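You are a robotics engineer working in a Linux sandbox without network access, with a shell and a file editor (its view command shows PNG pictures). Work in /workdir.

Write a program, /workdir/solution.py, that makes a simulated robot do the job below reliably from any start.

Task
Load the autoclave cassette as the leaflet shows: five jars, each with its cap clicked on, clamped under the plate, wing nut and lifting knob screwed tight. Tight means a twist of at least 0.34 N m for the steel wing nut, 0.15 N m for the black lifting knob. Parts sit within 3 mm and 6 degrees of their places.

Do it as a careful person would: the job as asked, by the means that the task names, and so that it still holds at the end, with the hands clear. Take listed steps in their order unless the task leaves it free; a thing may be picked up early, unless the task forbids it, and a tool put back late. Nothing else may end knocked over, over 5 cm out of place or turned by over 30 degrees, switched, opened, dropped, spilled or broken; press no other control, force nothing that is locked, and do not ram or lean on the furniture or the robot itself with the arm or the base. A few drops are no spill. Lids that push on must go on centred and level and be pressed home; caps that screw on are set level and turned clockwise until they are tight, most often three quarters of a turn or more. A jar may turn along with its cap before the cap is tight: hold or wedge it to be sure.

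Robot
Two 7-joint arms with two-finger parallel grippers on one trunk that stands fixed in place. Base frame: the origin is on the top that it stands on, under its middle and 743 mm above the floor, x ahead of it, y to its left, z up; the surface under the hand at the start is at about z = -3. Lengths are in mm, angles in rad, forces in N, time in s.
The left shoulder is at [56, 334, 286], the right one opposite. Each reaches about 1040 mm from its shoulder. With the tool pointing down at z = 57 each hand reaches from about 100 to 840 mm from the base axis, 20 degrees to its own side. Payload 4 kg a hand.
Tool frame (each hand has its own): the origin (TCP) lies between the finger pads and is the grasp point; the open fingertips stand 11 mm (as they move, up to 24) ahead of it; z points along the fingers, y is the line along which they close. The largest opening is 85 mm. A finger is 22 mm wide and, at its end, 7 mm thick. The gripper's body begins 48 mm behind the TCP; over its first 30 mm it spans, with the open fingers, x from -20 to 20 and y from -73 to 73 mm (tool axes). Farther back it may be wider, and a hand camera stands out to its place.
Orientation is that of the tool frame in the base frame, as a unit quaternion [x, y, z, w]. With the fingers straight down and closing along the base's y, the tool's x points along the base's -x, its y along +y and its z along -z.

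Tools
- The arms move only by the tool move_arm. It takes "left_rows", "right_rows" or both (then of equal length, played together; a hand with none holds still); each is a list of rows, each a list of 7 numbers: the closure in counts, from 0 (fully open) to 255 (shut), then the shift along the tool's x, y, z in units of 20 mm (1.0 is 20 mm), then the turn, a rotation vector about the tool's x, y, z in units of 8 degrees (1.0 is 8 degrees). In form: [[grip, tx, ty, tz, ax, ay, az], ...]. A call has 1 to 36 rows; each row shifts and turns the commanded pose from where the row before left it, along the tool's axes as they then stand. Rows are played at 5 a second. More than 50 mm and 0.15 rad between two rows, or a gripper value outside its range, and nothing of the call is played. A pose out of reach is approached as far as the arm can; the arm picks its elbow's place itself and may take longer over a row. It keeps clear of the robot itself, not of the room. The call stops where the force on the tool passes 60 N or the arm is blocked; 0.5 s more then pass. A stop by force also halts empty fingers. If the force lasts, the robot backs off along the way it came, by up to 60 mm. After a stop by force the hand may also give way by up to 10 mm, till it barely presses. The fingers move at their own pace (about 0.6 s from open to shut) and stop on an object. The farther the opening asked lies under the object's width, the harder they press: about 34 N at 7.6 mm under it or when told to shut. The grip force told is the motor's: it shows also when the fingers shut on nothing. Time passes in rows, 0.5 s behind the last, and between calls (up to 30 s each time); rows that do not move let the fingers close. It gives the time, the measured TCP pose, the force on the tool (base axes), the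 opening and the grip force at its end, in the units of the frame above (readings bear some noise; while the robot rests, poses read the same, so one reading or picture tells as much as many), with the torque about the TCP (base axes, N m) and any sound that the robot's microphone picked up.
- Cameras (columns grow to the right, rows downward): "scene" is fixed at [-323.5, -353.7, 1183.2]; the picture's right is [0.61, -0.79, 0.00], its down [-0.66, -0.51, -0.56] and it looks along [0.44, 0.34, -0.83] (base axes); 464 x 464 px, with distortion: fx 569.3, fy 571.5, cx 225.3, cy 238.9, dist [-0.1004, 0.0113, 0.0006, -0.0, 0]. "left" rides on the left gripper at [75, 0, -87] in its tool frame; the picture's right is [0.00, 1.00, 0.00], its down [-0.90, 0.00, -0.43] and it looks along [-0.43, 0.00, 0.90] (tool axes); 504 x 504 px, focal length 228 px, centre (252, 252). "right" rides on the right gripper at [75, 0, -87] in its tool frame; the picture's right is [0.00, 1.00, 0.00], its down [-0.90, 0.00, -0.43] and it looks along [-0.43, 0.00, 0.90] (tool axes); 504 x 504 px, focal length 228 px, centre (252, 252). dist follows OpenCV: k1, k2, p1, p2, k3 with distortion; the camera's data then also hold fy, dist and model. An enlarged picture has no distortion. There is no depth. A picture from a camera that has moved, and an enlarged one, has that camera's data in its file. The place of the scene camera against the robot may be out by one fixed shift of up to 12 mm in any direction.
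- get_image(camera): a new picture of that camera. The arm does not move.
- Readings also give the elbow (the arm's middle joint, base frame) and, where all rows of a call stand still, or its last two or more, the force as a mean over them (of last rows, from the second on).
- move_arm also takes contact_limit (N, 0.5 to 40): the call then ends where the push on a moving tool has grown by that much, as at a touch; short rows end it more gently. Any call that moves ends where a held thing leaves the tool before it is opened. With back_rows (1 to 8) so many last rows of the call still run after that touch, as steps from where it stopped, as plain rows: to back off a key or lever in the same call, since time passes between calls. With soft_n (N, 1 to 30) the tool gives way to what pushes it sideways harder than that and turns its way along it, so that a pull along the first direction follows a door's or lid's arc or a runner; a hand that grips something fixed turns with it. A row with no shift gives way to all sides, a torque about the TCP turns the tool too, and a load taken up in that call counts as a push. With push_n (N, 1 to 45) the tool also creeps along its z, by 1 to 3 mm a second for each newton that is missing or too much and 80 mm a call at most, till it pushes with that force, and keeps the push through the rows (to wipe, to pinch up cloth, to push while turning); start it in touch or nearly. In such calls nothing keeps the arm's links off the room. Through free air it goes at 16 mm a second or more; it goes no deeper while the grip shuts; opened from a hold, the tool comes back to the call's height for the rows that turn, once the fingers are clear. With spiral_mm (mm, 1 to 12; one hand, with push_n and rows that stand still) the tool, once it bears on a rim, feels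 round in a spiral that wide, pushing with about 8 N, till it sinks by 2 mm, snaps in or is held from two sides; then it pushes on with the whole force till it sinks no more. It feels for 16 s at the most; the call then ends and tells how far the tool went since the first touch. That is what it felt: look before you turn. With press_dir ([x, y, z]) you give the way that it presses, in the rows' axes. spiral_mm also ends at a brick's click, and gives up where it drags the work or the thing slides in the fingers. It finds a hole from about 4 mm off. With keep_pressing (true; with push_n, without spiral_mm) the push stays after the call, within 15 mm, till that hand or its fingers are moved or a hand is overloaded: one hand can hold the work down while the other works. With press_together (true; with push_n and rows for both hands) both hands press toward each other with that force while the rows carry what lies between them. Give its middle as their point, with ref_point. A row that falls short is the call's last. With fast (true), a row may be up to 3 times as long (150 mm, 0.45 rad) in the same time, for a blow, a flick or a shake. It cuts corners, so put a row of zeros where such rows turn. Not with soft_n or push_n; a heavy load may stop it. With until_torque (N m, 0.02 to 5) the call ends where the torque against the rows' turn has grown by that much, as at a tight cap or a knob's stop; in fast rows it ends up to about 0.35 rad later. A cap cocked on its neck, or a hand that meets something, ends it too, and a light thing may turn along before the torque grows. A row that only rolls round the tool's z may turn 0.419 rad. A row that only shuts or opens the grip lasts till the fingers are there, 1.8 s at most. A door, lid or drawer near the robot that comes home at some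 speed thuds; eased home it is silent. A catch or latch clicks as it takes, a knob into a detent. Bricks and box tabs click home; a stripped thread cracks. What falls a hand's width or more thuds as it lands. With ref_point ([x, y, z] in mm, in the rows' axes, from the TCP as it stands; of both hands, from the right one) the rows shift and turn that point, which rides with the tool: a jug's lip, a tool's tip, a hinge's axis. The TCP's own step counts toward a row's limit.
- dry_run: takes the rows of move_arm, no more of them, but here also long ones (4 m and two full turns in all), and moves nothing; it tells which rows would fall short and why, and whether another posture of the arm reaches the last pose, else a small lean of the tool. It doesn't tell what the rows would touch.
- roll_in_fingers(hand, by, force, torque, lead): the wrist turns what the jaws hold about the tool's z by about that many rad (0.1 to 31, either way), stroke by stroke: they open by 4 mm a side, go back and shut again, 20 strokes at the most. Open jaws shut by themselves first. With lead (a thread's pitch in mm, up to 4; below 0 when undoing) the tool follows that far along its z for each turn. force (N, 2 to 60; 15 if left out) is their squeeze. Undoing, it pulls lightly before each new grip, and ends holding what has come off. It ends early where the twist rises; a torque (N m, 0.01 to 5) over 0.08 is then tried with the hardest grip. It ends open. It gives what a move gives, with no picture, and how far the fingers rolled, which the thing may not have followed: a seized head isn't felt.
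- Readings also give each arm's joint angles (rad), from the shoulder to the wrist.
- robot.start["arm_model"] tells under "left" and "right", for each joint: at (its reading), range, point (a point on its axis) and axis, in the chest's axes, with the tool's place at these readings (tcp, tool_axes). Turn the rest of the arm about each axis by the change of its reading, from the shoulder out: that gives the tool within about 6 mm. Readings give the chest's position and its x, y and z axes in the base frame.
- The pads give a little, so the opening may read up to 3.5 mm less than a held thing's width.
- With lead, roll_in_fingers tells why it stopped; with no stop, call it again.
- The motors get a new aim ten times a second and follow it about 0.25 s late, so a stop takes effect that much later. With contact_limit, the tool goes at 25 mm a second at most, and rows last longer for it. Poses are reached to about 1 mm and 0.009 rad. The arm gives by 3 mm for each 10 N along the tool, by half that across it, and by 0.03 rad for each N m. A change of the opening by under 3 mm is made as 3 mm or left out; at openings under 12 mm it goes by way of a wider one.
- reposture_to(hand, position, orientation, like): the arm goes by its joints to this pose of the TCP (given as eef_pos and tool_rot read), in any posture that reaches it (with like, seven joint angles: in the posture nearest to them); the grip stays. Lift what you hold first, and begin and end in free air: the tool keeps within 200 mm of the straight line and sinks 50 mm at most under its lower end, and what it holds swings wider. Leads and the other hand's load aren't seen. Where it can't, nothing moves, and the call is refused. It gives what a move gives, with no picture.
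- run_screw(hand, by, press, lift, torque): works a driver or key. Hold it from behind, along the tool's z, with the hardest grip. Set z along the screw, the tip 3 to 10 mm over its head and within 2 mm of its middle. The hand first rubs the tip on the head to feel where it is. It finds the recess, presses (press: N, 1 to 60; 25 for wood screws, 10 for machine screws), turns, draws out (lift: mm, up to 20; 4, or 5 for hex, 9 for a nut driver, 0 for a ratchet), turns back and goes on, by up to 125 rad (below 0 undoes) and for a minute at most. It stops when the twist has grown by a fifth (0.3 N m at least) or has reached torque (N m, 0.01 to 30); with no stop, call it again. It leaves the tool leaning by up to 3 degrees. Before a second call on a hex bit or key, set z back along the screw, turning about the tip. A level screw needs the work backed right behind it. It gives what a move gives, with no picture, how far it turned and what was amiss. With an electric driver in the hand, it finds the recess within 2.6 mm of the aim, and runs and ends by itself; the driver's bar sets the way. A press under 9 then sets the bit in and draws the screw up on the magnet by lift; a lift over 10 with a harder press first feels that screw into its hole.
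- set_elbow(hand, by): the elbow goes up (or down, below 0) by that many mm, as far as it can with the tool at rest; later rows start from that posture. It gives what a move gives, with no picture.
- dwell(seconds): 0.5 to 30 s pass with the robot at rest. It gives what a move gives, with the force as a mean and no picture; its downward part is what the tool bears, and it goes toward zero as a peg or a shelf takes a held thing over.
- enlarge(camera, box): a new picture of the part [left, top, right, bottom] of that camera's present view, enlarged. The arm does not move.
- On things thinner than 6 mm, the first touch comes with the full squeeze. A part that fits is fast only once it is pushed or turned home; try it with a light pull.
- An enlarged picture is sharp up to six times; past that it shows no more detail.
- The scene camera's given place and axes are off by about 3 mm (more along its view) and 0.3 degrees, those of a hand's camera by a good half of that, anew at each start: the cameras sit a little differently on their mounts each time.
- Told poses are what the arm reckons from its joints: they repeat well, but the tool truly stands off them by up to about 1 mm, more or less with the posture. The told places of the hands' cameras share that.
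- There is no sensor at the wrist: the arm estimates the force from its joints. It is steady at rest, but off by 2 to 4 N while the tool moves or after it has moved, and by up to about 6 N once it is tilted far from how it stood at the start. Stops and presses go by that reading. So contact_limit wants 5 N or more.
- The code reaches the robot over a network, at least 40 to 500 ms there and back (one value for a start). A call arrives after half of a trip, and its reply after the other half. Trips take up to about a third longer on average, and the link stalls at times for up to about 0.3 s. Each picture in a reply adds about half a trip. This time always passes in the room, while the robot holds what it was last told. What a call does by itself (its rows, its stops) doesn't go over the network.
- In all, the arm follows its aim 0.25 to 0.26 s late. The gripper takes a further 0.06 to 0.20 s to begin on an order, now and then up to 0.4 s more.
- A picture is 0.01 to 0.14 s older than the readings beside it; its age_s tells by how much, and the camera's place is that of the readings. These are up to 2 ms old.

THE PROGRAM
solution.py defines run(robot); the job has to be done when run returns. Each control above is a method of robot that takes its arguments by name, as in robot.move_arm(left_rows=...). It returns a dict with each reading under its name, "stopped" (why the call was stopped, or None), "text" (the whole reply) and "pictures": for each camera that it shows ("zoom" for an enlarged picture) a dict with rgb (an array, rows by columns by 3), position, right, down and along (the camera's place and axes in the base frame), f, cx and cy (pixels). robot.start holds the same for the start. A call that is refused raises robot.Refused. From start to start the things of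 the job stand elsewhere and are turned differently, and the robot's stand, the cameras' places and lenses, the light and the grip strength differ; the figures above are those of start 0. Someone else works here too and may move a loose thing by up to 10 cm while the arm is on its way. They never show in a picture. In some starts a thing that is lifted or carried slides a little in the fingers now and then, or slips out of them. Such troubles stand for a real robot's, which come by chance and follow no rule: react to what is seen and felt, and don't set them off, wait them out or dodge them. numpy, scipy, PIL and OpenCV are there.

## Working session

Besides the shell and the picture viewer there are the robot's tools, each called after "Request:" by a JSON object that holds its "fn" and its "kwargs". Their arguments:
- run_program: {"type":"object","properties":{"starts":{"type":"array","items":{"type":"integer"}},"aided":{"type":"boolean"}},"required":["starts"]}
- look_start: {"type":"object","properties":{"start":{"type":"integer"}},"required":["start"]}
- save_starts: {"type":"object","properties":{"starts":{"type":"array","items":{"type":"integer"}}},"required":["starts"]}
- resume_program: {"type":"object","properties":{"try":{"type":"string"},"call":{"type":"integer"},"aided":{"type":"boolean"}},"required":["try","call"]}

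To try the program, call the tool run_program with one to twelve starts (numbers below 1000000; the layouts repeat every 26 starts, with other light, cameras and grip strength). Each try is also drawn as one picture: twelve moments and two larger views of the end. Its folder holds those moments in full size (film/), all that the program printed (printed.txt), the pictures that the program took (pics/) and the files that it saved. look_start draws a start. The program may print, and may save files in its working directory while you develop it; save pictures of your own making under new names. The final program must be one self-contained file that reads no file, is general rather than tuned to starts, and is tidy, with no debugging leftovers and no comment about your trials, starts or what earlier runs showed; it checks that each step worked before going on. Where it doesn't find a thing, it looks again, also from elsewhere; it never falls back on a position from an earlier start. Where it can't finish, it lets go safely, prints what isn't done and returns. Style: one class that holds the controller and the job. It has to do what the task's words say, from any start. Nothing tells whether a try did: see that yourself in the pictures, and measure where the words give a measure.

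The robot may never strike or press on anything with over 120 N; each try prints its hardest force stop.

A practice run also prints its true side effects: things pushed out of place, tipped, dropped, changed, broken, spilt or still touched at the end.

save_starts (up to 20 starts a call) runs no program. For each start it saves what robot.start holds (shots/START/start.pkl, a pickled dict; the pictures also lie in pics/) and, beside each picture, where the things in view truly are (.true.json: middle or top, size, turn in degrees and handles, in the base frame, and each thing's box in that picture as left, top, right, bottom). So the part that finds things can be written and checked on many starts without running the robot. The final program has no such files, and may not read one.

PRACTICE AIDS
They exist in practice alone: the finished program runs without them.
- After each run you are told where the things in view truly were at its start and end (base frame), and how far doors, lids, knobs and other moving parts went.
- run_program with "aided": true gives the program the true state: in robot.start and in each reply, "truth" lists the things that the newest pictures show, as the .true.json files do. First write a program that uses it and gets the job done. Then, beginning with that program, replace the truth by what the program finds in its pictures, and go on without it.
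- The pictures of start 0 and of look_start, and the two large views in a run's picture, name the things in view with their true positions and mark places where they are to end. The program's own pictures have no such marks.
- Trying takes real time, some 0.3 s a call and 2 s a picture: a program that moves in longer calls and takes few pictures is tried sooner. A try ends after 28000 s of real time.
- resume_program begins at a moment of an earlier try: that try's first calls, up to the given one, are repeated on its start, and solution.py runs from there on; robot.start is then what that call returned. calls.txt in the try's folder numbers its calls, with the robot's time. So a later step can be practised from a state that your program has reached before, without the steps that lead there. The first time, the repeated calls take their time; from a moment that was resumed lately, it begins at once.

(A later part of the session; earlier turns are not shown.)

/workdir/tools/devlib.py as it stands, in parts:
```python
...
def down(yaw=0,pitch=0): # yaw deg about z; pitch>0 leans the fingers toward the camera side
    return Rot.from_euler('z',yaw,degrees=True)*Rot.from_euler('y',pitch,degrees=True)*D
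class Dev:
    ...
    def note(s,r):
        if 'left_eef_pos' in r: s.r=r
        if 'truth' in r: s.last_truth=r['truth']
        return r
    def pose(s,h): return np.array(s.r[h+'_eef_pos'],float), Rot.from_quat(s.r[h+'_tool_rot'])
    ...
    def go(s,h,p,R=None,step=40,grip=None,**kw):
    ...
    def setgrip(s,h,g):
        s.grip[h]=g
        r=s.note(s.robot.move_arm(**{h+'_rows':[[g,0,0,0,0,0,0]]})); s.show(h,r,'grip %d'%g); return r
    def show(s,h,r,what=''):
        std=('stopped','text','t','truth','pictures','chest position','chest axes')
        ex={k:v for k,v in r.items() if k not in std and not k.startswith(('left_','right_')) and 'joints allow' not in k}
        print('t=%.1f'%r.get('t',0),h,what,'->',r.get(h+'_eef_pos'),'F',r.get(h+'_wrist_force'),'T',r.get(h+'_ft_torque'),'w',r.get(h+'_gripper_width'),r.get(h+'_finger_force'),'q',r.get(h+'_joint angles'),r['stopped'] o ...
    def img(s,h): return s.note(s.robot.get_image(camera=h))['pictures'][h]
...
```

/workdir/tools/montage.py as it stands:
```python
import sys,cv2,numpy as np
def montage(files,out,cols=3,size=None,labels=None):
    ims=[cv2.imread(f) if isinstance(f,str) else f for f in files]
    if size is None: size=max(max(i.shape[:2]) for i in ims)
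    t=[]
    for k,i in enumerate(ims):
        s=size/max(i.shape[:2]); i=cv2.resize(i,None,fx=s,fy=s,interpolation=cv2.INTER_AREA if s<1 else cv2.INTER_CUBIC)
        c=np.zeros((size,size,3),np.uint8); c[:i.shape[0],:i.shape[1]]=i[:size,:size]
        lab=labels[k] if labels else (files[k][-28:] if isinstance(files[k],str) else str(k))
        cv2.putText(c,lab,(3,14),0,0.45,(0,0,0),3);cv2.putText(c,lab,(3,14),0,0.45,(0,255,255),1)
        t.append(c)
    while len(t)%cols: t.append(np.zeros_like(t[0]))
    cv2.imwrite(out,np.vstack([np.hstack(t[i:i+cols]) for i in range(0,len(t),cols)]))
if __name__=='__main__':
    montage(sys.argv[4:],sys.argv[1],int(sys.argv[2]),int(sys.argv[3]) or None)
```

```bash
cd /workdir; cat > tools/layouts.py <<'E'
import json,pickle,os,sys
def things(s):
    th={}
    for c in ['scene','left','right']:
        for t in json.load(open(f'shots/{s}/pics/000_{c}.true.json'))['things']:
            th[(t['name'],tuple(t.get('centre',t.get('top',[]))))]=t
    return list(th.values())
if __name__=='__main__':
  for s in map(int,sys.argv[1:]):
    if not os.path.exists(f'shots/{s}/start.pkl'): continue
    by={}
    for t in things(s): by.setdefault(t['name'],[]).append(t)
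    print('==',s,s%26)
    for n in sorted(by):
        print('  ',n[-8:],' '.join('(%d,%d,%d%s)'%(*t['centre'],(' T%d'%t['tilt'] if t.get('tilt') else '')) if 'tilt' in t else str(t) for t in by[n]),end=';')
    print()
E
python3 tools/layouts.py 23 24 25 26 27 28 31 34 36 43 53 79 1001
```

```text
== 23 23
   ing knob (167,-174,11 T90);   ts board (356,-318,1);   ng plate (398,-360,15);   s-on cap (390,86,10 T18) (525,324,8 T13) (299,160,11) (136,135,3) (203,-97,3);   fer ring (104,-236,3);   aste jar (516,-40,32) (336,244,40) (558,-174,32) (426,389,32) (129,-6,32);   tte base (359,-61,68);    t-shirt {'name': 'yellow t-shirt', 'centre': [633.0, -429.0, 33.0], 'corners': [[535.0, -373.0, 5.0], [674.0, -549.0, 9.0], [730.0, -470.0, 3.0], [568.0, -326.0, 4.0]], 'top_z': 112.0, 'own_corners': [[554.0, -429.0, 2.0], [626.0, -425.0, 2.0], [677.0, -530.0, 2.0], [582.0, -349.0, 2.0]], 'lies_open': 0.2, 'neck': [716.0, -457.0, 6.0], 'box': [128, 217, 236, 312]};
== 24 24
   ing knob (214,-373,12 T90);    leaflet (683,285,131);   ng plate (327,-174,16);   s-on cap (282,505,4) (124,106,4) (269,410,12) (274,327,12) (295,214,12);   fer ring (165,-43,8 T19);   aste jar (543,481,33) (520,252,41) (544,13,33) (421,422,41) (115,201,33);   tte base (359,38,69);   wing nut (92,-43,9);
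== 25 25
   ing knob (76,-409,7 T90);    leaflet (588,259,125);   ng plate (362,-353,11);   s-on cap (306,144,6) (210,429,-2) (323,425,-2) (184,283,6) (100,88,-2);   fer ring (307,-173,4 T31);   aste jar (409,347,36) (386,225,36) (479,-34,28) (273,263,36) (65,169,28);   tte base (276,-26,64);   wing nut (91,-149,3);
== 26 0
   ing knob (195,-226,19 T90);   ng plate (364,-253,15);   s-on cap (274,343,10) (456,337,10) (397,490,2) (149,226,2) (324,165,10 T17);   ar board (403,278,1);   fer ring (88,-255,3);   aste jar (491,459,32) (479,-19,32) (526,245,40) (286,458,32) (478,106,32);   tte base (328,1,68);   wing nut (114,-122,7);
== 27 1
   ing knob (109,-286,11 T90);   ng plate (372,-364,15);   s-on cap (169,81,2) (420,391,2) (547,351,2) (511,53,9 T16) (181,-30,2);   ar board (407,191,1);   fer ring (227,-147,3);   aste jar (381,80,40) (528,249,40) (156,270,32) (304,243,40) (227,170,32);   tte base (373,-81,68);   wing nut (167,-490,7);
== 28 2
   ing knob (116,-72,10 T90);    leaflet (621,362,129);   ng plate (405,-212,14);   s-on cap (87,153,2) (165,4,2) (192,263,10) (391,281,10) (203,499,2);   fer ring (216,-274,10);   aste jar (395,469,31) (308,205,39) (499,23,31) (252,380,39) (318,504,31);   tte base (354,22,67);   wing nut (150,-151,7);
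== 31 5
   ing knob (253,-123,19 T90);    leaflet (653,390,130);   ng plate (424,-180,15);   s-on cap (162,59,3) (324,348,11) (151,216,3) (308,536,3) (508,231,8 T12);   fer ring (217,-358,3);   aste jar (483,458,40) (72,445,32) (485,342,40) (227,551,32) (278,421,40);   tte base (362,70,68);   wing nut (298,-351,8);
== 34 8
   ing knob (243,-253,16 T90);    leaflet (642,396,127);   ng plate (413,-205,12);   s-on cap (548,1,0) (358,283,8) (142,253,0) (127,469,0) (218,14,0);   fer ring (334,-48,0);   aste jar (421,501,29) (567,129,29) (226,229,37) (185,104,29) (524,286,29);   tte base (367,79,65);   wing nut (127,-60,5);
== 36 10
   ing knob (130,-211,6 T90);    leaflet (626,296,124);   ng plate (369,-338,10);   s-on cap (391,233,5) (211,449,-3) (454,423,-3) (273,354,5);   ar board (335,268,-4);   fer ring (211,-267,6);   aste jar (370,463,27) (500,-46,27) (515,251,32 T45) (363,322,35) (476,85,27);   tte base (331,5,63);   wing nut (89,-121,2);
== 43 17
   ing knob (63,-206,7 T90);    leaflet (651,326,125);   ng plate (334,-252,11);   s-on cap (390,245,5 T15) (159,221,-1) (300,521,3 T11) (272,384,7) (125,129,-1);   fer ring (141,0,-1);   aste jar (475,378,36) (203,311,28) (513,536,28) (412,550,28) (155,463,28);   tte base (336,83,64);   wing nut (202,-97,11);
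== 53 1
   ing knob (118,-310,10 T90);    leaflet (692,161,129);   ng plate (372,-364,15);   s-on cap (169,81,2) (420,391,2) (547,351,2) (511,53,9 T16) (181,-30,2);   fer ring (227,-147,3);   aste jar (381,80,40) (528,249,40) (156,270,32) (305,243,40) (236,169,36 T13);   tte base (373,-81,68);   wing nut (167,-490,7);
== 79 1
    leaflet (692,161,129);   ng plate (372,-364,15);   s-on cap (169,81,2) (420,391,2) (547,351,2) (511,53,9 T16) (181,-30,2);   ar board (407,191,1);   fer ring (227,-147,3);   aste jar (381,80,40) (528,249,40) (156,270,32) (304,243,40) (221,173,32);   tte base (373,-81,68);   wing nut (167,-490,7);
== 1001 13
   ing knob (152,-159,8 T90);    leaflet (584,379,126);   ng plate (465,-219,12);   s-on cap (564,61,0) (238,157,8) (164,338,8) (271,292,8) (351,175,8);   fer ring (219,-364,0);   aste jar (281,460,29) (469,324,29) (419,226,37) (180,456,29) (120,-12,29);   tte base (363,8,65);   wing nut (463,-337,12);
```

```bash
cd /workdir
cat > tools/geo.py <<'E'
import json,cv2,numpy as np
def load(f):
    c=json.load(open(f[:-4]+'.json')); c={k:(np.array(v) if isinstance(v,list) else v) for k,v in c.items()}
    c['rgb']=cv2.imread(f)[...,::-1].copy(); return c
def ray(c,u,v):
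    return c['along']+c['right']*(u-c['cx'])/c['f']+c['down']*(v-c['cy'])/c['f']
def at(c,u,v,z):
    d=ray(c,u,v); return c['position']+d*(z-c['position'][2])/d[2]
def proj(c,P):
    d=np.asarray(P,float)-c['position']; z=d@c['along']
    return np.stack([c['cx']+c['f']*(d@c['right'])/z,c['cy']+c['f']*(d@c['down'])/z],-1)
def ortho(c,cen,half,res,z):
    g=np.arange(-half,half,res); X,Y=np.meshgrid(cen[0]+g,cen[1]-g)
    uv=proj(c,np.stack([X,Y,np.full_like(X,z)],-1)).astype(np.float32)
    return cv2.remap(c['rgb'],uv[...,0],uv[...,1],cv2.INTER_LINEAR)
E
python3 - <<'E'
import sys; sys.path.insert(0,'tools')
from geo import *
c=load('runs/005_start0/pics/043_zoom.png')
print(c['position'],c['f'])
g=cv2.cvtColor(c['rgb'],cv2.COLOR_RGB2GRAY)
s=504/483
for z in (0,3,6):
  P=[]
  for u,v in [(731-483,1083-966),(612-483,1168-966),(845-483,1174-966),(655-483,1305-966),(795-483,1308-966)]:
    u*=s;v*=s
    y,x=np.mgrid[:504,:504]; m=(np.hypot(x-u,y-v)<32)
    t=(g[np.hypot(x-u,y-v)<15].mean()+g[(np.hypot(x-u,y-v)>27)&m].mean())/2
    mm=m&(g<t); P.append(at(c,x[mm].mean(),y[mm].mean(),z))
  P=np.array(P); C=P.mean(0); print(z,C,np.hypot(*(P-C)[:,:2].T),np.degrees(np.arctan2(*(P-C)[:,1::-1].T)), np.sqrt(mm.sum()/np.pi)*(c['position'][2]-z)/c['f'])
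c=load('runs/005_start0/pics/037_zoom.png'); print(c['position'])
E
```

```text
[328.3  -0.4 331.5] 679.6
0 [326.45230925   1.70032734   0.        ] [61.37528636 61.30419745 61.36471976 61.32437703 61.35190608] [-121.40772941  -49.26382319  166.68550375   22.5816609    94.60817397] 11.021923900579024
3 [326.46903043   1.68131985   3.        ] [60.8198539  60.74940834 60.80938293 60.76940529 60.79668521] [-121.40772941  -49.26382319  166.68550375   22.5816609    94.60817397] 10.922177982926726
6 [326.48575161   1.66231236   6.        ] [60.26442144 60.19461922 60.2540461  60.21443355 60.24146434] [-121.40772941  -49.26382319  166.68550375   22.5816609    94.60817397] 10.822432065274425
[ 200.3 -247.4  248.2]
```

```bash
cd /workdir; cat > solution.py <<'E'
import sys; sys.path.insert(0,'/workdir/tools')
from devlib import *
def run(robot):
    d=Dev(robot)
    for g in [20,40,60,80,100,120,140,160,180,200,220,240,255,0]:
        r=robot.move_arm(left_rows=[[g,0,0,0,0,0,0]]); print(g,r['left_gripper_width'],r['t'])
    rows=d.rows('left',[300,330,10],down(0),step=1000)
    print(rows); r=robot.dry_run(left_rows=rows); print(r)
    rows=d.rows('left',[150,330,10],down(0),step=1000)
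    r=robot.dry_run(left_rows=rows); print(r)
    r=robot.dry_run(left_rows=[[0,0,0,0,0,0,40]]); print(r)
    r=robot.dry_run(left_rows=[[0,0,0,0,0,0,-44]]); print(r)
    r=robot.dry_run(left_rows=[[0,0,0,0,0,0,-10]]*8); print(r)
    r=robot.dry_run(right_rows=[[0,0,0,0,0,0,-10]]*8); print(r)
    R=down(0)
    r=robot.reposture_to(hand='left',position=[450,330,250],orientation=list(R.as_quat()),like=[0,0.3,0,1.6,0,1.2,1.57]); print(r['text']); d.note(r)
    r=robot.reposture_to(hand='right',position=[450,-330,250],orientation=list(R.as_quat()),like=[0,0.3,0,1.6,0,1.2,1.57]); print(r['text']); d.note(r)
    d.go('left',[350,330,200]); d.go('left',[320,330,100]);d.go('left',[350,330,200]); d.go('left',[450,130,200]);  d.go('left',[450,330,200]); d.go('left',[300,550,200]); d.go('left',[60,650,200]);d.go('left',[300,550,200]);d.go('left',[450,330,200])
    d.go('right',[350,-330,200]); d.go('right',[320,-330,100]);d.go('right',[350,-330,200]); d.go('right',[450,-130,200]);  d.go('right',[200,0,200]); d.go('right',[450,-330,200])
E
```

```text
(no output)
```

Request:
{"fn": "run_program", "kwargs": {"starts": [16], "aided": true}}

```text
start 16: the program ran to its end; ended at 48 s after 37 calls; force stops 0; side effects: none; picture: runs/007_start16/film.png
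truly, at the start (base frame, mm): steel cassette base middle [364.0, -36.0, 69.0], turned -89.0 degrees; squash paste jar middle [420.0, 322.0, 41.0], turned -179.0 degrees; squash paste jar middle [316.0, 116.0, 41.0], turned 83.0 degrees; squash paste jar middle [394.0, 119.0, 41.0], turned -154.0 degrees; squash paste jar middle [528.0, -48.0, 33.0], turned 105.0 degrees; squash paste jar middle [230.0, 203.0, 41.0], turned -156.0 degrees; clamping plate middle [419.0, -278.0, 16.0], turned -91.0 degrees; red buffer ring middle [256.0, -464.0, 4.0], turned -154.0 degrees; gold press-on cap middle [122.0, 82.0, 4.0], turned -36.0 degrees; gold press-on cap middle [495.0, 318.0, 12.0], turned 178.0 degrees; gold press-on cap middle [388.0, 411.0, 4.0], turned 47.0 degrees; gold press-on cap middle [257.0, 328.0, 12.0], turned -73.0 degrees; gold press-on cap middle [162.0, -12.0, 4.0], turned -88.0 degrees; steel wing nut middle [149.0, -395.0, 8.0], turned 106.0 degrees; black lifting knob middle [265.0, -173.0, 20.0], turned -74.0 degrees; cassette leaflet middle [660.0, 243.0, 131.0], turned -88.0 degrees
truly, at the end (base frame, mm): steel cassette base middle [364.0, -36.0, 69.0], turned -89.0 degrees; squash paste jar middle [420.0, 322.0, 41.0], turned -179.0 degrees; squash paste jar middle [316.0, 116.0, 41.0], turned 83.0 degrees; squash paste jar middle [394.0, 119.0, 41.0], turned -154.0 degrees; squash paste jar middle [528.0, -48.0, 33.0], turned 105.0 degrees; squash paste jar middle [230.0, 203.0, 41.0], turned -156.0 degrees; clamping plate middle [419.0, -278.0, 16.0], turned -91.0 degrees; red buffer ring middle [256.0, -464.0, 4.0], turned -154.0 degrees; gold press-on cap middle [122.0, 82.0, 4.0], turned -36.0 degrees; gold press-on cap middle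 [495.0, 318.0, 12.0], turned 178.0 degrees; gold press-on cap middle [388.0, 411.0, 4.0], turned 47.0 degrees; gold press-on cap middle [257.0, 328.0, 12.0], turned -73.0 degrees; gold press-on cap middle [162.0, -12.0, 4.0], turned -88.0 degrees; steel wing nut middle [149.0, -395.0, 8.0], turned 106.0 degrees; black lifting knob middle [265.0, -173.0, 20.0], turned -74.0 degrees; cassette parts board middle [369.0, -277.0, 2.0], turned -91.0 degrees
.2 0.1 q [-1.044, 0.33, -1.278, 2.114, 0.391, 0.963, 2.693]  
t=21.0 left go [320 330 100] -> [319.5, 328.9, 99.8] F [-0.1, 3.8, 1.7] T [-0.57, -0.07, 0.01] w 85.2 0.1 q [-0.744, 0.468, -0.965, 2.365, 0.696, 0.616, 2.375]  
t=22.2 left go [350 330 200] -> [349.7, 330.6, 201.1] F [-0.1, 2.3, -0.4] T [-0.31, -0.05, 0.04] w 85.2 0.0 q [-1.049, 0.332, -1.286, 2.11, 0.391, 0.97, 2.693]  
t=24.2 left go [450 130 200] -> [450.2, 130.0, 199.9] F [0.2, 3.5, -1.0] T [-0.59, 0.03, 0.1] w 85.2 0.0 q [-0.148, 0.614, -0.983, 1.674, 0.553, 1.159, 2.161]  
t=26.0 left go [450 330 200] -> [449.4, 329.9, 199.8] F [0.9, 0.7, -0.8] T [-0.08, 0.06, 0.0] w 85.2 0.0 q [-0.74, 0.539, -1.079, 1.831, 0.531, 1.096, 2.611]  
t=28.8 left go [300 550 200] -> [300.8, 549.6, 201.8] F [-0.7, 2.5, 0.7] T [-0.48, -0.08, -0.06] w 85.2 0.1 q [-1.709, 0.853, -1.696, 2.009, 0.866, 1.377, 2.868]  
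t=30.8 left go [ 60 650 200] -> [87.1, 637.6, 199.6] F [0.4, 0.7, -1.0] T [-0.06, 0.02, 0.03] w 85.2 0.0 q [-2.175, 1.408, -2.243, 2.068, 1.059, 2.049, 3.065]  {'left hand out of reach, approached as far as the arm can': 'row 7 (row 7: joint 6, 7 at its end (1 is at the shoulder); short by 30.0 mm and 0.0 rad)'}
t=33.4 left go [300 550 200] -> [299.8, 551.2, 198.8] F [1.7, 2.5, -1.0] T [-0.43, 0.22, 0.03] w 85.2 0.0 q [-1.607, 1.148, -1.946, 2.018, 1.026, 1.695, 2.616]  
t=35.4 left go [450 330 200] -> [450.3, 329.3, 200.2] F [-1.9, 3.3, -1.3] T [-0.56, -0.32, 0.12] w 85.2 0.0 q [-0.831, 0.983, -1.663, 1.822, 0.979, 1.511, 2.143]  
t=36.7 right go [ 350 -330  200] -> [348.9, -330.4, 200.1] F [-0.1, -0.9, 1.9] T [0.03, 0.12, 0.09] w 85.2 0.0 q [-1.049, 0.328, -1.281, 2.115, 0.386, 0.963, 2.698]  
t=37.9 right go [ 320 -330  100] -> [320.1, -329.6, 99.8] F [-0.3, 0.7, -0.4] T [-0.02, 0.06, 0.12] w 85.2 0.1 q [-0.749, 0.468, -0.965, 2.365, 0.695, 0.614, 2.382]  
t=39.1 right go [ 350 -330  200] -> [350.0, -329.8, 200.8] F [0.3, 1.5, 0.8] T [-0.29, 0.22, 0.04] w 85.2 0.1 q [-1.051, 0.33, -1.286, 2.112, 0.387, 0.967, 2.695]  
t=41.7 right go [ 450 -130  200] -> [450.8, -130.8, 199.2] F [1.5, 0.2, 0.6] T [0.06, 0.47, 0.14] w 85.2 0.1 q [-0.152, 0.614, -0.983, 1.677, 0.552, 1.152, 2.162]  
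t=43.9 right go [200   0 200] -> [199.6, 0.2, 200.3] F [-0.1, -0.3, 0.3] T [0.2, 0.16, -0.07] w 85.2 0.2 q [0.412, 0.433, -1.026, 1.923, 0.438, 1.028, 1.508]  
t=47.5 right go [ 450 -330  200] -> [450.4, -328.2, 198.2] F [1.3, 1.2, 0.1] T [-0.12, 0.2, 0.01] w 85.2 0.1 q [-0.728, 0.539, -1.066, 1.831, 0.531, 1.091, 2.606]
```

```bash
cd /workdir; head -62 runs/007_start16/printed.txt | cut -c1-520 | grep -v "^right_\(wrist\|ft\|grip\|fing\)\|^left_\(wrist\|ft\|grip\|fing\)\|^chest"; head -20 runs/007_start16/calls.txt | tail -7
```

```text
20 78.5 1.0
40 72.5 2.0
60 65.2 3.0
80 58.3 4.0
100 51.6 5.0
120 45.1 6.0
140 38.4 7.0
160 32.4 8.0
180 25.2 9.1
200 18.0 10.1
220 11.2 11.1
240 4.3 12.1
255 0.0 13.1
0 85.2 14.5
[[0.0, 8.605, 3.055000000000001, 12.3, 0.0, 0.0, 0.0]]
{'stopped': None, 'text': 'every row is in reach', 'every row is in reach': '', 'truth': [{'name': 'steel cassette base', 'centre': [364.0, -36.0, 69.0], 'size': [184.0, 184.0, 142.0], 'yaw': -89.0, 'tilt': 0, 'foot_top_z': [-2.0, 140.0]}, {'name': 'squash paste jar', 'centre': [420.0, 322.0, 41.0], 'size': [51.0, 51.0, 70.0], 'yaw': -179.0, 'tilt': 0, 'foot_top_z': [6.0, 76.0]}, {'name': 'squash paste jar', 'centre': [316.0, 116.0, 41.0], 'size': [51.0, 51.0, 70.0], 'yaw': 83.0, 'tilt': 0, 'foot_top_z': [6.0, 76.0
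{'stopped': None, 'text': 'left hand would fall short: row 1 (row 1: joint 4 at its end (1 is at the shoulder); short by 142.0 mm and 0.0 rad; no clear posture reaches the last pose from here)', 'left hand would fall short': 'row 1 (row 1: joint 4 at its end (1 is at the shoulder); short by 142.0 mm and 0.0 rad; no clear posture reaches the last pose from here)', 'truth': [{'name': 'steel cassette base', 'centre': [364.0, -36.0, 69.0], 'size': [184.0, 184.0, 142.0], 'yaw': -89.0, 'tilt': 0, 'foot_top_z': [-2.0, 140
{'stopped': None, 'text': 'left hand would fall short: row 1 (row 1: joint 6, 7 at its end (1 is at the shoulder); short by 1.0 mm and 4.346 rad; another posture of the arm reaches the last pose)', 'left hand would fall short': 'row 1 (row 1: joint 6, 7 at its end (1 is at the shoulder); short by 1.0 mm and 4.346 rad; another posture of the arm reaches the last pose)', 'truth': [{'name': 'steel cassette base', 'centre': [364.0, -36.0, 69.0], 'size': [184.0, 184.0, 142.0], 'yaw': -89.0, 'tilt': 0, 'foot_top_z': [-2.
{'stopped': None, 'text': 'every row is in reach', 'every row is in reach': '', 'truth': [{'name': 'steel cassette base', 'centre': [364.0, -36.0, 69.0], 'size': [184.0, 184.0, 142.0], 'yaw': -89.0, 'tilt': 0, 'foot_top_z': [-2.0, 140.0]}, {'name': 'squash paste jar', 'centre': [420.0, 322.0, 41.0], 'size': [51.0, 51.0, 70.0], 'yaw': -179.0, 'tilt': 0, 'foot_top_z': [6.0, 76.0]}, {'name': 'squash paste jar', 'centre': [316.0, 116.0, 41.0], 'size': [51.0, 51.0, 70.0], 'yaw': 83.0, 'tilt': 0, 'foot_top_z': [6.0, 76.0
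{'stopped': None, 'text': 'left hand would fall short: row 6, 7, 8 (row 6: joint 6, 7 at its end (1 is at the shoulder); short by 2.0 mm and 1.152 rad; another posture of the arm reaches the last pose)', 'left hand would fall short': 'row 6, 7, 8 (row 6: joint 6, 7 at its end (1 is at the shoulder); short by 2.0 mm and 1.152 rad; another posture of the arm reaches the last pose)', 'truth': [{'name': 'steel cassette base', 'centre': [364.0, -36.0, 69.0], 'size': [184.0, 184.0, 142.0], 'yaw': -89.0, 'tilt': 0, 'foot_
{'stopped': None, 'text': 'right hand would fall short: row 1, 2, 3, 4, 6, 7, 8 (row 1: joint 6, 7 at its end (1 is at the shoulder); short by 2.0 mm and 0.157 rad; another posture of the arm reaches the last pose)', 'right hand would fall short': 'row 1, 2, 3, 4, 6, 7, 8 (row 1: joint 6, 7 at its end (1 is at the shoulder); short by 2.0 mm and 0.157 rad; another posture of the arm reaches the last pose)', 'truth': [{'name': 'steel cassette base', 'centre': [364.0, -36.0, 69.0], 'size': [184.0, 184.0, 142.0], 'yaw'
t: 16.6
left_eef_pos: [449.8, 330.7, 250.2]
left_tool_rot: [0.0, 1.0, 0.0, 0.0]
left_joint angles: [-0.791, 0.483, -1.147, 1.731, 0.466, 1.234, 2.667]
left_elbow: [188.1, 471.9, 661.1]
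right_eef_pos: [491.2, -231.6, 251.5]
right_tool_rot: [0.0, 1.0, 0.0, 0.0]
right_joint angles: [-0.319, 0.494, -0.827, 1.567, 0.375, 1.248, 2.573]
right_elbow: [243.1, -397.9, 659.0]
t: 18.6
left_eef_pos: [450.1, 329.9, 250.2]
left_tool_rot: [0.001, 1.0, 0.0, 0.0]
left_joint angles: [-0.787, 0.485, -1.147, 1.73, 0.468, 1.236, 2.665]
left_elbow: [188.1, 471.9, 661.1]
right_eef_pos: [449.9, -330.3, 250.0]
right_tool_rot: [0.0, 1.0, 0.001, 0.001]
right_joint angles: [-0.792, 0.483, -1.148, 1.733, 0.466, 1.23, 2.669]
right_elbow: [186.9, -472.0, 661.0]
t=19.8 left go [350 330 200] -> [349.7, 330.5, 199.6] F [1.9, 0.6, 1.4] T [-0.11, 0.18, 0.0] w 85.2 0.1 q [-1.044, 0.33, -1.278, 2.114, 0.391, 0.963, 2.693]  
t=21.0 left go [320 330 100] -> [319.5, 328.9, 99.8] F [-0.1, 3.8, 1.7] T [-0.57, -0.07, 0.01] w 85.2 0.1 q [-0.744, 0.468, -0.965, 2.365, 0.696, 0.616, 2.375]  
t=22.2 left go [350 330 200] -> [349.7, 330.6, 201.1] F [-0.1, 2.3, -0.4] T [-0.31, -0.05, 0.04] w 85.2 0.0 q [-1.049, 0.332, -1.286, 2.11, 0.391, 0.97, 2.693]  
14 14.5 s move_arm
15 14.6 s dry_run
16 14.7 s dry_run
17 14.8 s dry_run
18 14.9 s dry_run
19 15.0 s dry_run
20 15.1 s dry_run
```

```bash
cd /workdir
cat >> tools/devlib.py <<'E'
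def cnt(w): return int(np.clip(round((85.2-w)/0.336),0,255))
def tip(w): return 11+np.sqrt(57.15**2-(w/2-5)**2)-43.1
def yawof(d,h):
    x=d.pose(h)[1].apply([-1,0,0]); return np.degrees(np.arctan2(x[1],x[0]))
def travel(d,h,p,yaw,z=215):
    """rise, go over with the yaw kept inside the arm's own range, no descent"""
    p0,R0=d.pose(h)
    if p0[2]<z-3: d.go(h,[p0[0],p0[1],z])
    lo=-25 if h=='left' else -335
    y0=getattr(d,'yaw_'+h,None)
    if y0 is None: y0=(yawof(d,h)-lo)%360+lo
    p0,_=d.pose(h); p1=np.array([p[0],p[1],z],float)
    n=int(np.ceil(abs(yaw-y0)/120)) or 1
    for i in range(1,n+1): d.go(h,p0+(p1-p0)*i/n,down(y0+(yaw-y0)*i/n),step=48)
    setattr(d,'yaw_'+h,yaw)
def showtruth(d,*names):
    d.img('scene')
    for t in d.last_truth:
        if any(n in t['name'] for n in names): print('   TRUTH',{k:v for k,v in t.items() if k!='box'})
E
cat > solution.py <<'E'
import sys; sys.path.insert(0,'/workdir/tools')
from devlib import *
def run(robot):
    d=Dev(robot); Z=-2; C=np.array([364,-36.]); ang=[-179+72*k for k in range(5)]
    pk=[C+60*np.array([np.cos(np.radians(a)),np.sin(np.radians(a))]) for a in ang]
    h='left'
    d.go('right',[420,-400,280])
    jars=[(420,322,6,60),(316,116,6,180),(394,119,6,180),(528,-48,-2,180),(230,203,6,120)]
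    def yaw_for(a): # camera on the outer side
        y=(a+180+35)%360-35
        return y
    for (x,y,z,yw),p,a in zip(jars,pk,ang):
        d.grip[h]=cnt(75)
        travel(d,h,(x,y),yw)
        d.go(h,[x,y,z+66],step=30); d.setgrip(h,255)
        if a==ang[0]: d.img(h)
        travel(d,h,p,yaw_for(a))
        d.go(h,[*p,Z+66+35]); d.go(h,[*p,Z+66+35])
        r=d.go(h,[*p,Z+60],step=4,contact_limit=8)
        d.setgrip(h,cnt(60))
        d.go(h,[*p,150])
    showtruth(d,'jar','base')
    caps=[(495,318,6,60),(388,411,-2,60),(122,82,-2,90),(162,-12,-2,90),(388,411,-2,60)]
    for (x,y,z,yw),p,a in list(zip(caps,pk,ang))[:4]:
        d.grip[h]=cnt(66)
        travel(d,h,(x,y),yw)
        d.go(h,[x,y,z+tip(50)+2.5],step=30); d.setgrip(h,cnt(48))
        travel(d,h,p,yaw_for(a))
        if a==ang[0]: d.img(h)
        d.go(h,[*p,115]); d.go(h,[*p,115])
        r=d.go(h,[*p,80],step=2,contact_limit=6)
        if a==ang[0]:
            r=d.note(robot.move_arm(left_rows=[[d.grip[h],0,0,0,0,0,0]]*8,push_n=40)); d.show(h,r,'push held'); print(r['text'][-300:])
        d.setgrip(h,cnt(62))
        d.go(h,[*p,120]); d.setgrip(h,255)
        r=d.go(h,[*p,80],step=2,contact_limit=6)
        for f in (15,25,35,45):
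            r=d.note(robot.move_arm(left_rows=[[255,0,0,0,0,0,0]]*5,push_n=f)); d.show(h,r,'push %d'%f)
        d.go(h,[*p,150])
    showtruth(d,'jar','base','cap')
    d.img(h)
E
```

```text
(no output)
```

Request:
{"fn": "run_program", "kwargs": {"starts": [16], "aided": true}}

```text
start 16: the program ran to its end; ended at 235 s after 137 calls; force stops 0; side effects: none; picture: runs/008_start16/film.png
truly, at the start (base frame, mm): steel cassette base middle [364.0, -36.0, 69.0], turned -89.0 degrees; squash paste jar middle [420.0, 322.0, 41.0], turned -179.0 degrees; squash paste jar middle [316.0, 116.0, 41.0], turned 83.0 degrees; squash paste jar middle [394.0, 119.0, 41.0], turned -154.0 degrees; squash paste jar middle [528.0, -48.0, 33.0], turned 105.0 degrees; squash paste jar middle [230.0, 203.0, 41.0], turned -156.0 degrees; clamping plate middle [419.0, -278.0, 16.0], turned -91.0 degrees; red buffer ring middle [256.0, -464.0, 4.0], turned -154.0 degrees; gold press-on cap middle [122.0, 82.0, 4.0], turned -36.0 degrees; gold press-on cap middle [495.0, 318.0, 12.0], turned 178.0 degrees; gold press-on cap middle [388.0, 411.0, 4.0], turned 47.0 degrees; gold press-on cap middle [257.0, 328.0, 12.0], turned -73.0 degrees; gold press-on cap middle [162.0, -12.0, 4.0], turned -88.0 degrees; steel wing nut middle [149.0, -395.0, 8.0], turned 106.0 degrees; black lifting knob middle [265.0, -173.0, 20.0], turned -74.0 degrees; cassette leaflet middle [660.0, 243.0, 131.0], turned -88.0 degrees
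truly, at the end (base frame, mm): steel cassette base middle [364.0, -36.0, 69.0], turned -89.0 degrees; squash paste jar middle [305.0, -37.0, 45.0], turned 127.0 degrees; squash paste jar middle [347.0, -94.0, 45.0], turned -27.0 degrees; squash paste jar middle [413.0, -70.0, 45.0], turned 170.0 degrees; squash paste jar middle [519.0, -40.0, 33.0], turned 102.0 degrees; squash paste jar middle [345.0, 20.0, 45.0], turned 12.0 degrees; clamping plate middle [419.0, -278.0, 16.0], turned -91.0 degrees; red buffer ring middle [256.0, -464.0, 4.0], turned -154.0 degrees; gold press-on cap middle [413.0, -70.0, 78.0], turned 15.0 degrees; gold press-on cap middle [305.0, -37.0, 78.0], turned 111.0 degrees; gold press-on cap middle [388.0, 411.0, 4.0], turned 47.0 degrees; gold press-on cap middle [257.0, 328.0, 12.0], turned -73.0 degrees; gold press-on cap middle [412.0, 0.0, 16.0], turned 40.0 degrees; steel wing nut middle [149.0, -395.0, 8.0], turned 106.0 degrees; black lifting knob middle [265.0, -173.0, 20.0], turned -74.0 degrees; pink balsam middle [448.0, -640.0, 234.0], turned 91.0 degrees
.0, -1.927, 1.66, -0.99, 1.227, -0.562]  
t=230.0 left push 25 -> [412.4, 0.2, 58.8] F [0.4, 2.3, 1.5] T [-0.34, 0.06, 0.09] w 0.0 73.3 q [-1.791, -1.044, -1.958, 1.679, -1.038, 1.183, -0.534]  
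t=231.6 left push 35 -> [412.2, 0.3, 44.4] F [-7.6, 6.8, 32.7] T [-0.21, 0.28, -0.03] w 0.0 82.5 q [-1.798, -1.065, -1.976, 1.689, -1.068, 1.164, -0.517]  
t=233.2 left push 45 -> [412.2, 0.3, 44.2] F [-11.6, 9.4, 47.2] T [-0.18, 0.3, -0.04] w 0.0 82.4 q [-1.798, -1.065, -1.976, 1.689, -1.07, 1.162, -0.515]  
t=234.6 left go [4.119e+02 1.000e-01 1.500e+02] -> [411.5, 0.7, 129.5] F [0.7, 2.0, -0.6] T [-0.26, 0.03, -0.01] w 0.0 73.3 q [-1.758, -0.949, -1.862, 1.62, -0.935, 1.309, -0.595]  
   TRUTH {'name': 'steel cassette base', 'centre': [364.0, -36.0, 69.0], 'size': [184.0, 184.0, 142.0], 'yaw': -89.0, 'tilt': 0, 'foot_top_z': [-2.0, 140.0]}
   TRUTH {'name': 'squash paste jar', 'centre': [305.0, -37.0, 45.0], 'size': [51.0, 51.0, 70.0], 'yaw': 127.0, 'tilt': 0, 'foot_top_z': [10.0, 80.0]}
   TRUTH {'name': 'squash paste jar', 'centre': [347.0, -94.0, 45.0], 'size': [51.0, 51.0, 70.0], 'yaw': -27.0, 'tilt': 0, 'foot_top_z': [10.0, 80.0]}
   TRUTH {'name': 'squash paste jar', 'centre': [413.0, -70.0, 45.0], 'size': [51.0, 51.0, 70.0], 'yaw': 170.0, 'tilt': 0, 'foot_top_z': [10.0, 80.0]}
   TRUTH {'name': 'squash paste jar', 'centre': [519.0, -40.0, 33.0], 'size': [51.0, 51.0, 70.0], 'yaw': 102.0, 'tilt': 0, 'foot_top_z': [-2.0, 68.0]}
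   TRUTH {'name': 'squash paste jar', 'centre': [345.0, 20.0, 45.0], 'size': [51.0, 51.0, 70.0], 'yaw': 12.0, 'tilt': 0, 'foot_top_z': [10.0, 80.0]}
   TRUTH {'name': 'gold press-on cap', 'centre': [413.0, -70.0, 78.0], 'size': [52.0, 52.0, 12.0], 'yaw': 15.0, 'tilt': 0, 'foot_top_z': [72.0, 83.0]}
   TRUTH {'name': 'gold press-on cap', 'centre': [305.0, -37.0, 78.0], 'size': [52.0, 52.0, 12.0], 'yaw': 111.0, 'tilt': 0, 'foot_top_z': [72.0, 83.0]}
   TRUTH {'name': 'gold press-on cap', 'centre': [388.0, 411.0, 4.0], 'size': [52.0, 52.0, 12.0], 'yaw': 47.0, 'tilt': 0, 'foot_top_z': [-2.0, 9.0]}
   TRUTH {'name': 'gold press-on cap', 'centre': [257.0, 328.0, 12.0], 'size': [52.0, 52.0, 12.0], 'yaw': -73.0, 'tilt': 0, 'foot_top_z': [6.0, 17.0]}
   TRUTH {'name': 'gold press-on cap', 'centre': [412.0, 0.0, 16.0], 'size': [52.0, 52.0, 12.0], 'yaw': 40.0, 'tilt': 0, 'foot_top_z': [10.0, 21.0]}
   TRUTH {'name': 'paste jar board', 'centre': [359.0, 229.0, 2.0], 'size': [245.0, 290.0, 8.0], 'yaw': -89.0, 'tilt': 0, 'foot_top_z': [-2.0, 6.0]}
```

```bash
cd /workdir; grep -v TRUTH runs/008_start16/printed.txt | sed -e 's/ T \[[^]]*\]//' | cut -c1-260 | awk 'NR<=12 || (NR>=30 && NR<=38) || (NR>=56 && NR<=110)' | sed -e 's/ q \[[^]]*\]//' -e 's/left //'
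```

```text
t=1.7 right go [ 420 -400  280] -> [419.7, -401.0, 280.1] F [0.8, 0.1, 1.8] w 85.2 0.0  
t=4.0 go [420. 322. 215.] -> [419.8, 322.1, 215.3] F [0.7, 1.7, 0.0] w 75.1 0.1  
t=5.7 go [420 322  72] -> [419.1, 322.1, 71.4] F [-0.1, 2.7, 0.6] w 75.1 0.2  
t=7.4 grip 255 -> [419.3, 322.3, 71.6] F [0.2, 3.0, 0.6] w 50.4 90.1  
t=9.0 go [419.3 322.3 215. ] -> [420.7, 321.9, 215.7] F [-0.5, 4.0, -3.5] w 50.4 89.8  
t=12.0 go [304. -37. 215.] -> [305.2, -36.7, 214.1] F [0.0, 2.2, -3.0] w 49.2 79.1  
t=13.2 go [304. -37.  99.] -> [303.6, -37.2, 98.2] F [-0.7, 1.8, -2.6] w 49.2 79.1  
t=14.8 go [304. -37.  99.] -> [302.6, -37.5, 99.1] F [-0.2, 1.5, -3.1] w 49.2 79.5  
t=16.6 go [304. -37.  58.] -> [302.9, -37.9, 83.7] F [0.3, 2.1, -0.8] w 49.2 79.7 stopped in row 6 (left hand): the force on the tool changed by as much as was asked; the commanded pose now lies on the ro
t=17.8 grip 75 -> [303.8, -37.4, 83.6] F [-0.6, 1.8, 1.4] w 60.0 0.0  
t=18.9 go [304. -37. 150.] -> [303.6, -37.6, 150.8] F [-0.6, 3.8, -1.4] w 60.0 0.0  
t=20.2 go [303.6 -37.6 215. ] -> [303.9, -37.2, 214.2] F [0.7, 2.3, -0.7] w 74.8 0.0  
t=53.4 go [413.1 -70.4  99. ] -> [412.7, -70.4, 99.0] F [-1.4, 2.2, -3.4] w 50.9 90.7  
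t=54.2 go [413.1 -70.4  99. ] -> [413.0, -70.8, 98.9] F [-1.1, 1.9, -4.0] w 50.9 91.3  
t=56.6 go [413.1 -70.4  58. ] -> [413.4, -70.3, 76.1] F [-1.1, 2.2, -2.2] w 50.9 90.4 stopped in row 9 (left hand): the force on the tool changed by as much as was asked; the commanded pose now lies on t
t=57.6 grip 75 -> [413.5, -70.4, 76.3] F [-1.1, 2.3, -0.4] w 60.4 0.1  
t=58.8 go [413.1 -70.4 150. ] -> [413.1, -70.5, 150.0] F [-0.2, 1.1, 1.9] w 60.4 0.1  
t=59.8 go [413.1 -70.5 215. ] -> [413.4, -71.0, 215.1] F [-1.0, 1.7, -2.7] w 75.6 0.2  
t=61.4 go [528. -48. 215.] -> [528.2, -48.4, 214.1] F [-0.9, 2.9, -0.2] w 75.6 0.0  
t=63.3 go [528 -48  64] -> [528.1, -48.0, 64.4] F [-0.1, 1.3, 1.8] w 75.6 0.0  
t=65.2 grip 255 -> [527.9, -48.0, 64.9] F [-0.2, 0.8, 1.1] w 50.4 90.9  
t=99.4 grip 75 -> [343.9, 20.7, 77.6] F [1.6, 1.3, -0.4] w 60.4 0.1  
t=100.4 go [344.5  20.7 150. ] -> [345.3, 20.6, 150.0] F [-0.1, 3.1, -1.5] w 60.4 0.1  
t=101.6 go [345.3  20.6 215. ] -> [344.6, 21.2, 214.7] F [1.1, 2.2, -1.6] w 66.5 0.1  
t=105.2 go [419.8 169.6 214.8] -> [420.5, 169.5, 214.5] F [-1.1, 2.2, 0.1] w 66.5 0.0  
t=108.8 go [495. 318. 215.] -> [494.3, 318.4, 215.8] F [-2.3, 2.0, 1.0] w 66.5 0.0  
t=110.8 go [495.  318.   29.9] -> [494.7, 318.4, 28.7] F [-0.6, 3.4, 1.7] w 66.5 0.1  
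t=111.8 grip 111 -> [494.5, 318.2, 29.5] F [0.0, 3.3, 0.4] w 52.4 36.1  
t=113.6 go [494.5 318.2 215. ] -> [494.6, 318.1, 215.6] F [0.7, 1.2, -2.0] w 52.4 35.3  
t=116.7 go [304. -37. 215.] -> [303.3, -36.0, 213.2] F [0.5, 1.4, -1.2] w 51.1 30.7  
t=118.8 go [304. -37. 115.] -> [303.9, -38.3, 116.3] F [0.2, 2.4, 1.2] w 51.1 30.2  
t=119.7 go [304. -37. 115.] -> [303.5, -36.3, 114.3] F [0.3, 1.9, 0.9] w 51.1 29.8  
t=122.7 go [304. -37.  80.] -> [304.5, -36.7, 95.7] F [0.4, 1.5, 1.9] w 51.1 30.1 stopped in row 12 (left hand): the force on the tool changed by as much as was asked; the commanded pose now lies on the
t=124.9 push held -> [306.6, -37.1, 81.7] F [-3.6, 10.0, 37.8] w 50.4 24.8  
ight_finger_force: 0.1
right_joint angles: [-0.941, 0.298, -0.958, 1.733, 0.257, 1.243, 3.061]
right_elbow: [124.0, -431.1, 688.9]
joints allow a turn about the tool's z of: [0.698, -6.283]
chest position: [-0.3, 0.0, 285.8]
chest axes: [[1.0, 0.0, 0.0004], [0.0, 1.0, 0.0], [-0.0004, 0.0, 1.0]]
t=126.9 grip 69 -> [306.6, -37.1, 81.8] F [-1.4, 1.6, 1.3] w 61.9 0.1  
t=127.7 go [304. -37. 120.] -> [301.4, -36.9, 102.0] F [0.5, 2.2, -1.6] w 61.6 0.1  
t=129.8 grip 255 -> [302.5, -36.6, 106.9] F [-1.2, 2.6, 1.7] w 0.0 82.7 stopped in row 1 (left hand): the held thing left the tool; the commanded pose is now the measured one {'stopped in row 1 (left 
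t=131.1 go [304. -37.  80.] -> [302.5, -36.6, 106.9] F [-0.5, 2.5, 1.6] w 0.0 82.7 stopped in row 3 (left hand): the force on the tool changed by as much as was asked; the commanded pose now lies on the
t=132.7 push 15 -> [302.6, -36.6, 106.6] F [-2.9, 5.5, 14.0] w 0.0 82.2  
t=134.3 push 25 -> [302.6, -36.6, 106.4] F [-4.8, 8.2, 24.7] w 0.0 83.0  
t=135.9 push 35 -> [302.5, -36.4, 106.2] F [-6.8, 10.6, 34.9] w 0.0 82.5  
t=137.5 push 45 -> [302.6, -36.4, 106.2] F [-8.5, 12.5, 43.6] w 0.0 82.2  
t=138.4 go [304. -37. 150.] -> [304.3, -36.5, 129.7] F [-0.4, 1.7, -0.5] w 0.0 70.4 stopped in row 2 (left hand): the held thing left the tool; the commanded pose is now the measured one {'stopped in
t=140.4 go [304.3 -36.5 215. ] -> [304.2, -36.4, 213.8] F [-2.0, 2.0, -1.3] w 66.0 0.0  
t=143.1 go [388. 411. 215.] -> [387.7, 412.1, 214.6] F [0.5, 1.3, 0.8] w 66.0 0.1  
t=145.1 go [388.  411.   21.9] -> [389.2, 409.4, 32.7] F [-0.4, 1.6, 1.0] w 66.0 0.0  {'left hand out of reach, approached as far as the arm can': 'row 7 (row 7: joint 1, 7 at its end (1 is at the shoul
t=146.1 grip 111 -> [389.6, 409.5, 33.0] F [-0.8, 1.6, 0.7] w 48.0 0.5  
t=147.7 go [389.6 409.5 215. ] -> [388.9, 409.7, 215.2] F [-0.8, 1.7, -2.4] w 48.0 0.0  
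t=151.4 go [346.5 -93.4 215. ] -> [348.5, -92.4, 214.8] F [-0.6, 1.6, 1.4] w 48.0 0.0  
t=153.4 go [346.5 -93.4 115. ] -> [345.7, -94.1, 115.0] F [0.6, 2.6, -0.5] w 48.0 0.0  
t=154.2 go [346.5 -93.4 115. ] -> [346.6, -93.2, 115.0] F [0.3, 2.4, -0.6] w 48.0 0.1  
t=158.6 go [346.5 -93.4  80. ] -> [346.6, -93.4, 84.1] F [-0.7, 2.7, 2.4] w 48.0 0.4 stopped in row 18 (left hand): the force on the tool changed by as much as was asked; the commanded pose now lies o
t=160.0 grip 69 -> [346.6, -93.4, 84.0] F [-0.6, 2.3, 1.5] w 61.9 0.1  
t=161.5 go [346.5 -93.4 120. ] -> [346.9, -93.4, 118.6] F [0.3, 3.1, 0.5] w 61.9 0.0  
t=162.9 grip 255 -> [346.9, -93.3, 119.2] F [0.4, 3.1, -0.1] w 0.0 73.0  
t=165.8 go [346.5 -93.4  80. ] -> [346.5, -93.5, 103.2] F [1.6, 1.0, 0.8] w 0.0 72.9 stopped in row 11 (left hand): the force on the tool changed by as much as was asked; the commanded pose now lies 
t=167.4 push 15 -> [346.6, -93.6, 103.1] F [-1.6, 5.0, 16.1] w 0.0 82.4  
t=169.0 push 25 -> [346.7, -93.6, 103.0] F [-3.6, 7.4, 25.2] w 0.0 83.0  
t=170.6 push 35 -> [346.8, -93.6, 103.0] F [-5.7, 9.9, 34.4] w 0.0 82.6  
t=172.2 push 45 -> [347.0, -93.5, 103.0] F [-8.1, 12.7, 45.1] w 0.0 82.5  
t=173.2 go [346.5 -93.4 150. ] -> [345.4, -93.1, 126.3] F [0.4, 1.7, -0.3] w 0.0 72.5  
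t=174.4 go [345.4 -93.1 215. ] -> [346.3, -92.9, 215.6] F [0.9, 2.8, -0.7] w 66.8 0.1  
t=176.5 go [122.  82. 215.] -> [121.6, 82.0, 214.7] F [1.2, 1.5, 0.4] w 66.8 0.1  
t=178.7 go [122.   82.   21.9] -> [122.8, 81.5, 23.1] F [-1.3, 3.5, 0.6] w 66.8 0.1  
t=179.7 grip 111 -> [122.8, 81.5, 23.1] F [-1.6, 3.4, 1.3] w 52.0 28.6  
t=181.4 go [122.8  81.5 215. ] -> [122.1, 82.3, 215.4] F [-0.4, 1.6, -1.2] w 52.0 28.9  
t=183.4 go [413.1 -70.4 215. ] -> [413.0, -72.9, 214.4] F [-1.0, 3.4, 1.3] w 51.6 26.1  
t=185.3 go [413.1 -70.4 115. ] -> [412.8, -69.7, 115.9] F [-0.4, 1.9, 0.6] w 51.6 26.0  
t=186.2 go [413.1 -70.4 115. ] -> [413.7, -70.6, 115.8] F [-1.1, 1.7, 0.4] w 51.6 26.0  
t=189.2 go [413.1 -70.4  80. ] -> [414.0, -70.6, 96.6] F [-0.9, 1.3, -0.2] w 51.6 26.2 stopped in row 12 (left hand): the force on the tool changed by as much as was asked; the commanded pose now lie
```

```bash
cd /workdir; grep -v TRUTH runs/008_start16/printed.txt | grep -i -n "click\|sound\|heard\|thud" | sed -e 's/ q \[[^]]*\]//' -e 's/ T \[[^]]*\]//' | cut -c1-300; echo; grep -o "stopped in row[^{]*" runs/008_start16/printed.txt | sed 's/row [0-9]*/row N/' | sort | uniq -c;  grep -v TRUTH runs/008_start16/printed.txt | sed -e 's/ T \[[^]]*\]//' | awk 'NR>=38 && NR<=44 || NR>=111 && NR<=119' | sed -e 's/ q \[[^]]*\]//' -e 's/left //' | cut -c1-200
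```

```text
67:t=122.7 left go [304. -37.  80.] -> [304.5, -36.7, 95.7] F [0.4, 1.5, 1.9] w 51.1 30.1 stopped in row 12 (left hand): the force on the tool changed by as much as was asked; the commanded pose now lies on the row's line, as far along as the tool got {'heard': 'snap', 'stopped in row 12 (left hand)
110:t=189.2 left go [413.1 -70.4  80. ] -> [414.0, -70.6, 96.6] F [-0.9, 1.3, -0.2] w 51.6 26.2 stopped in row 12 (left hand): the force on the tool changed by as much as was asked; the commanded pose now lies on the row's line, as far along as the tool got {'heard': 'snap', 'stopped in row 12 (left

     11 stopped in row N (left hand)': "the force on the tool changed by as much as was asked; the commanded pose now lies on the row's line, as far along as the tool got"}
      3 stopped in row N (left hand)': 'the held thing left the tool; the commanded pose is now the measured one'}
     11 stopped in row N (left hand): the force on the tool changed by as much as was asked; the commanded pose now lies on the row's line, as far along as the tool got 
      3 stopped in row N (left hand): the held thing left the tool; the commanded pose is now the measured one 
t=65.2 grip 255 -> [527.9, -48.0, 64.9] F [-0.2, 0.8, 1.1] w 50.4 90.9  
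t=66.7 go [527.9 -48.  215. ] -> [528.1, -48.0, 212.6] F [0.3, 2.4, 0.6] w 0.0 41.9 stopped in row 4 (left hand): the held thing left the tool; the commanded pose is now the measured one {'stopped in 
t=68.3 go [4.119e+02 1.000e-01 2.150e+02] -> [412.2, 0.1, 215.2] F [0.1, 1.0, 0.1] w 0.0 70.5  
t=69.5 go [4.119e+02 1.000e-01 9.900e+01] -> [411.5, 0.2, 98.5] F [-1.4, 2.1, 0.2] w 0.0 70.4  
t=70.3 go [4.119e+02 1.000e-01 9.900e+01] -> [411.5, 0.3, 99.0] F [-1.3, 2.1, 0.1] w 0.0 70.4  
t=73.1 go [4.119e+02 1.000e-01 5.800e+01] -> [411.8, 0.3, 58.3] F [-0.3, 1.5, -0.8] w 0.0 70.5  
t=74.3 grip 75 -> [411.8, 0.3, 58.5] F [-0.2, 1.5, -0.7] w 60.0 0.1  
t=190.2 grip 69 -> [414.1, -70.9, 97.9] F [-0.8, 2.1, -0.2] w 62.4 0.1  
t=191.0 go [413.1 -70.4 120. ] -> [412.6, -70.0, 119.6] F [1.7, 1.9, -0.1] w 62.4 0.1  
t=192.4 grip 255 -> [412.5, -69.9, 119.8] F [1.9, 1.7, 0.1] w 0.0 74.1  
t=194.7 go [413.1 -70.4  80. ] -> [412.6, -70.2, 107.0] F [-0.7, 1.2, 2.4] w 0.0 82.3 stopped in row 8 (left hand): the force on the tool changed by as much as was asked; the commanded pose now lies o
t=196.3 push 15 -> [413.2, -70.9, 106.7] F [-3.9, 4.0, 14.5] w 0.0 82.6  
t=197.9 push 25 -> [413.7, -70.8, 106.5] F [-5.9, 5.4, 25.9] w 0.0 83.0  
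t=199.5 push 35 -> [414.0, -70.5, 106.4] F [-7.4, 7.9, 34.9] w 0.0 82.7  
t=201.1 push 45 -> [414.1, -70.5, 106.3] F [-9.9, 9.9, 44.0] w 0.0 82.7  
t=202.1 go [413.1 -70.4 150. ] -> [411.1, -70.4, 124.6] F [-1.4, 1.7, -1.4] w 0.0 74.0  
```

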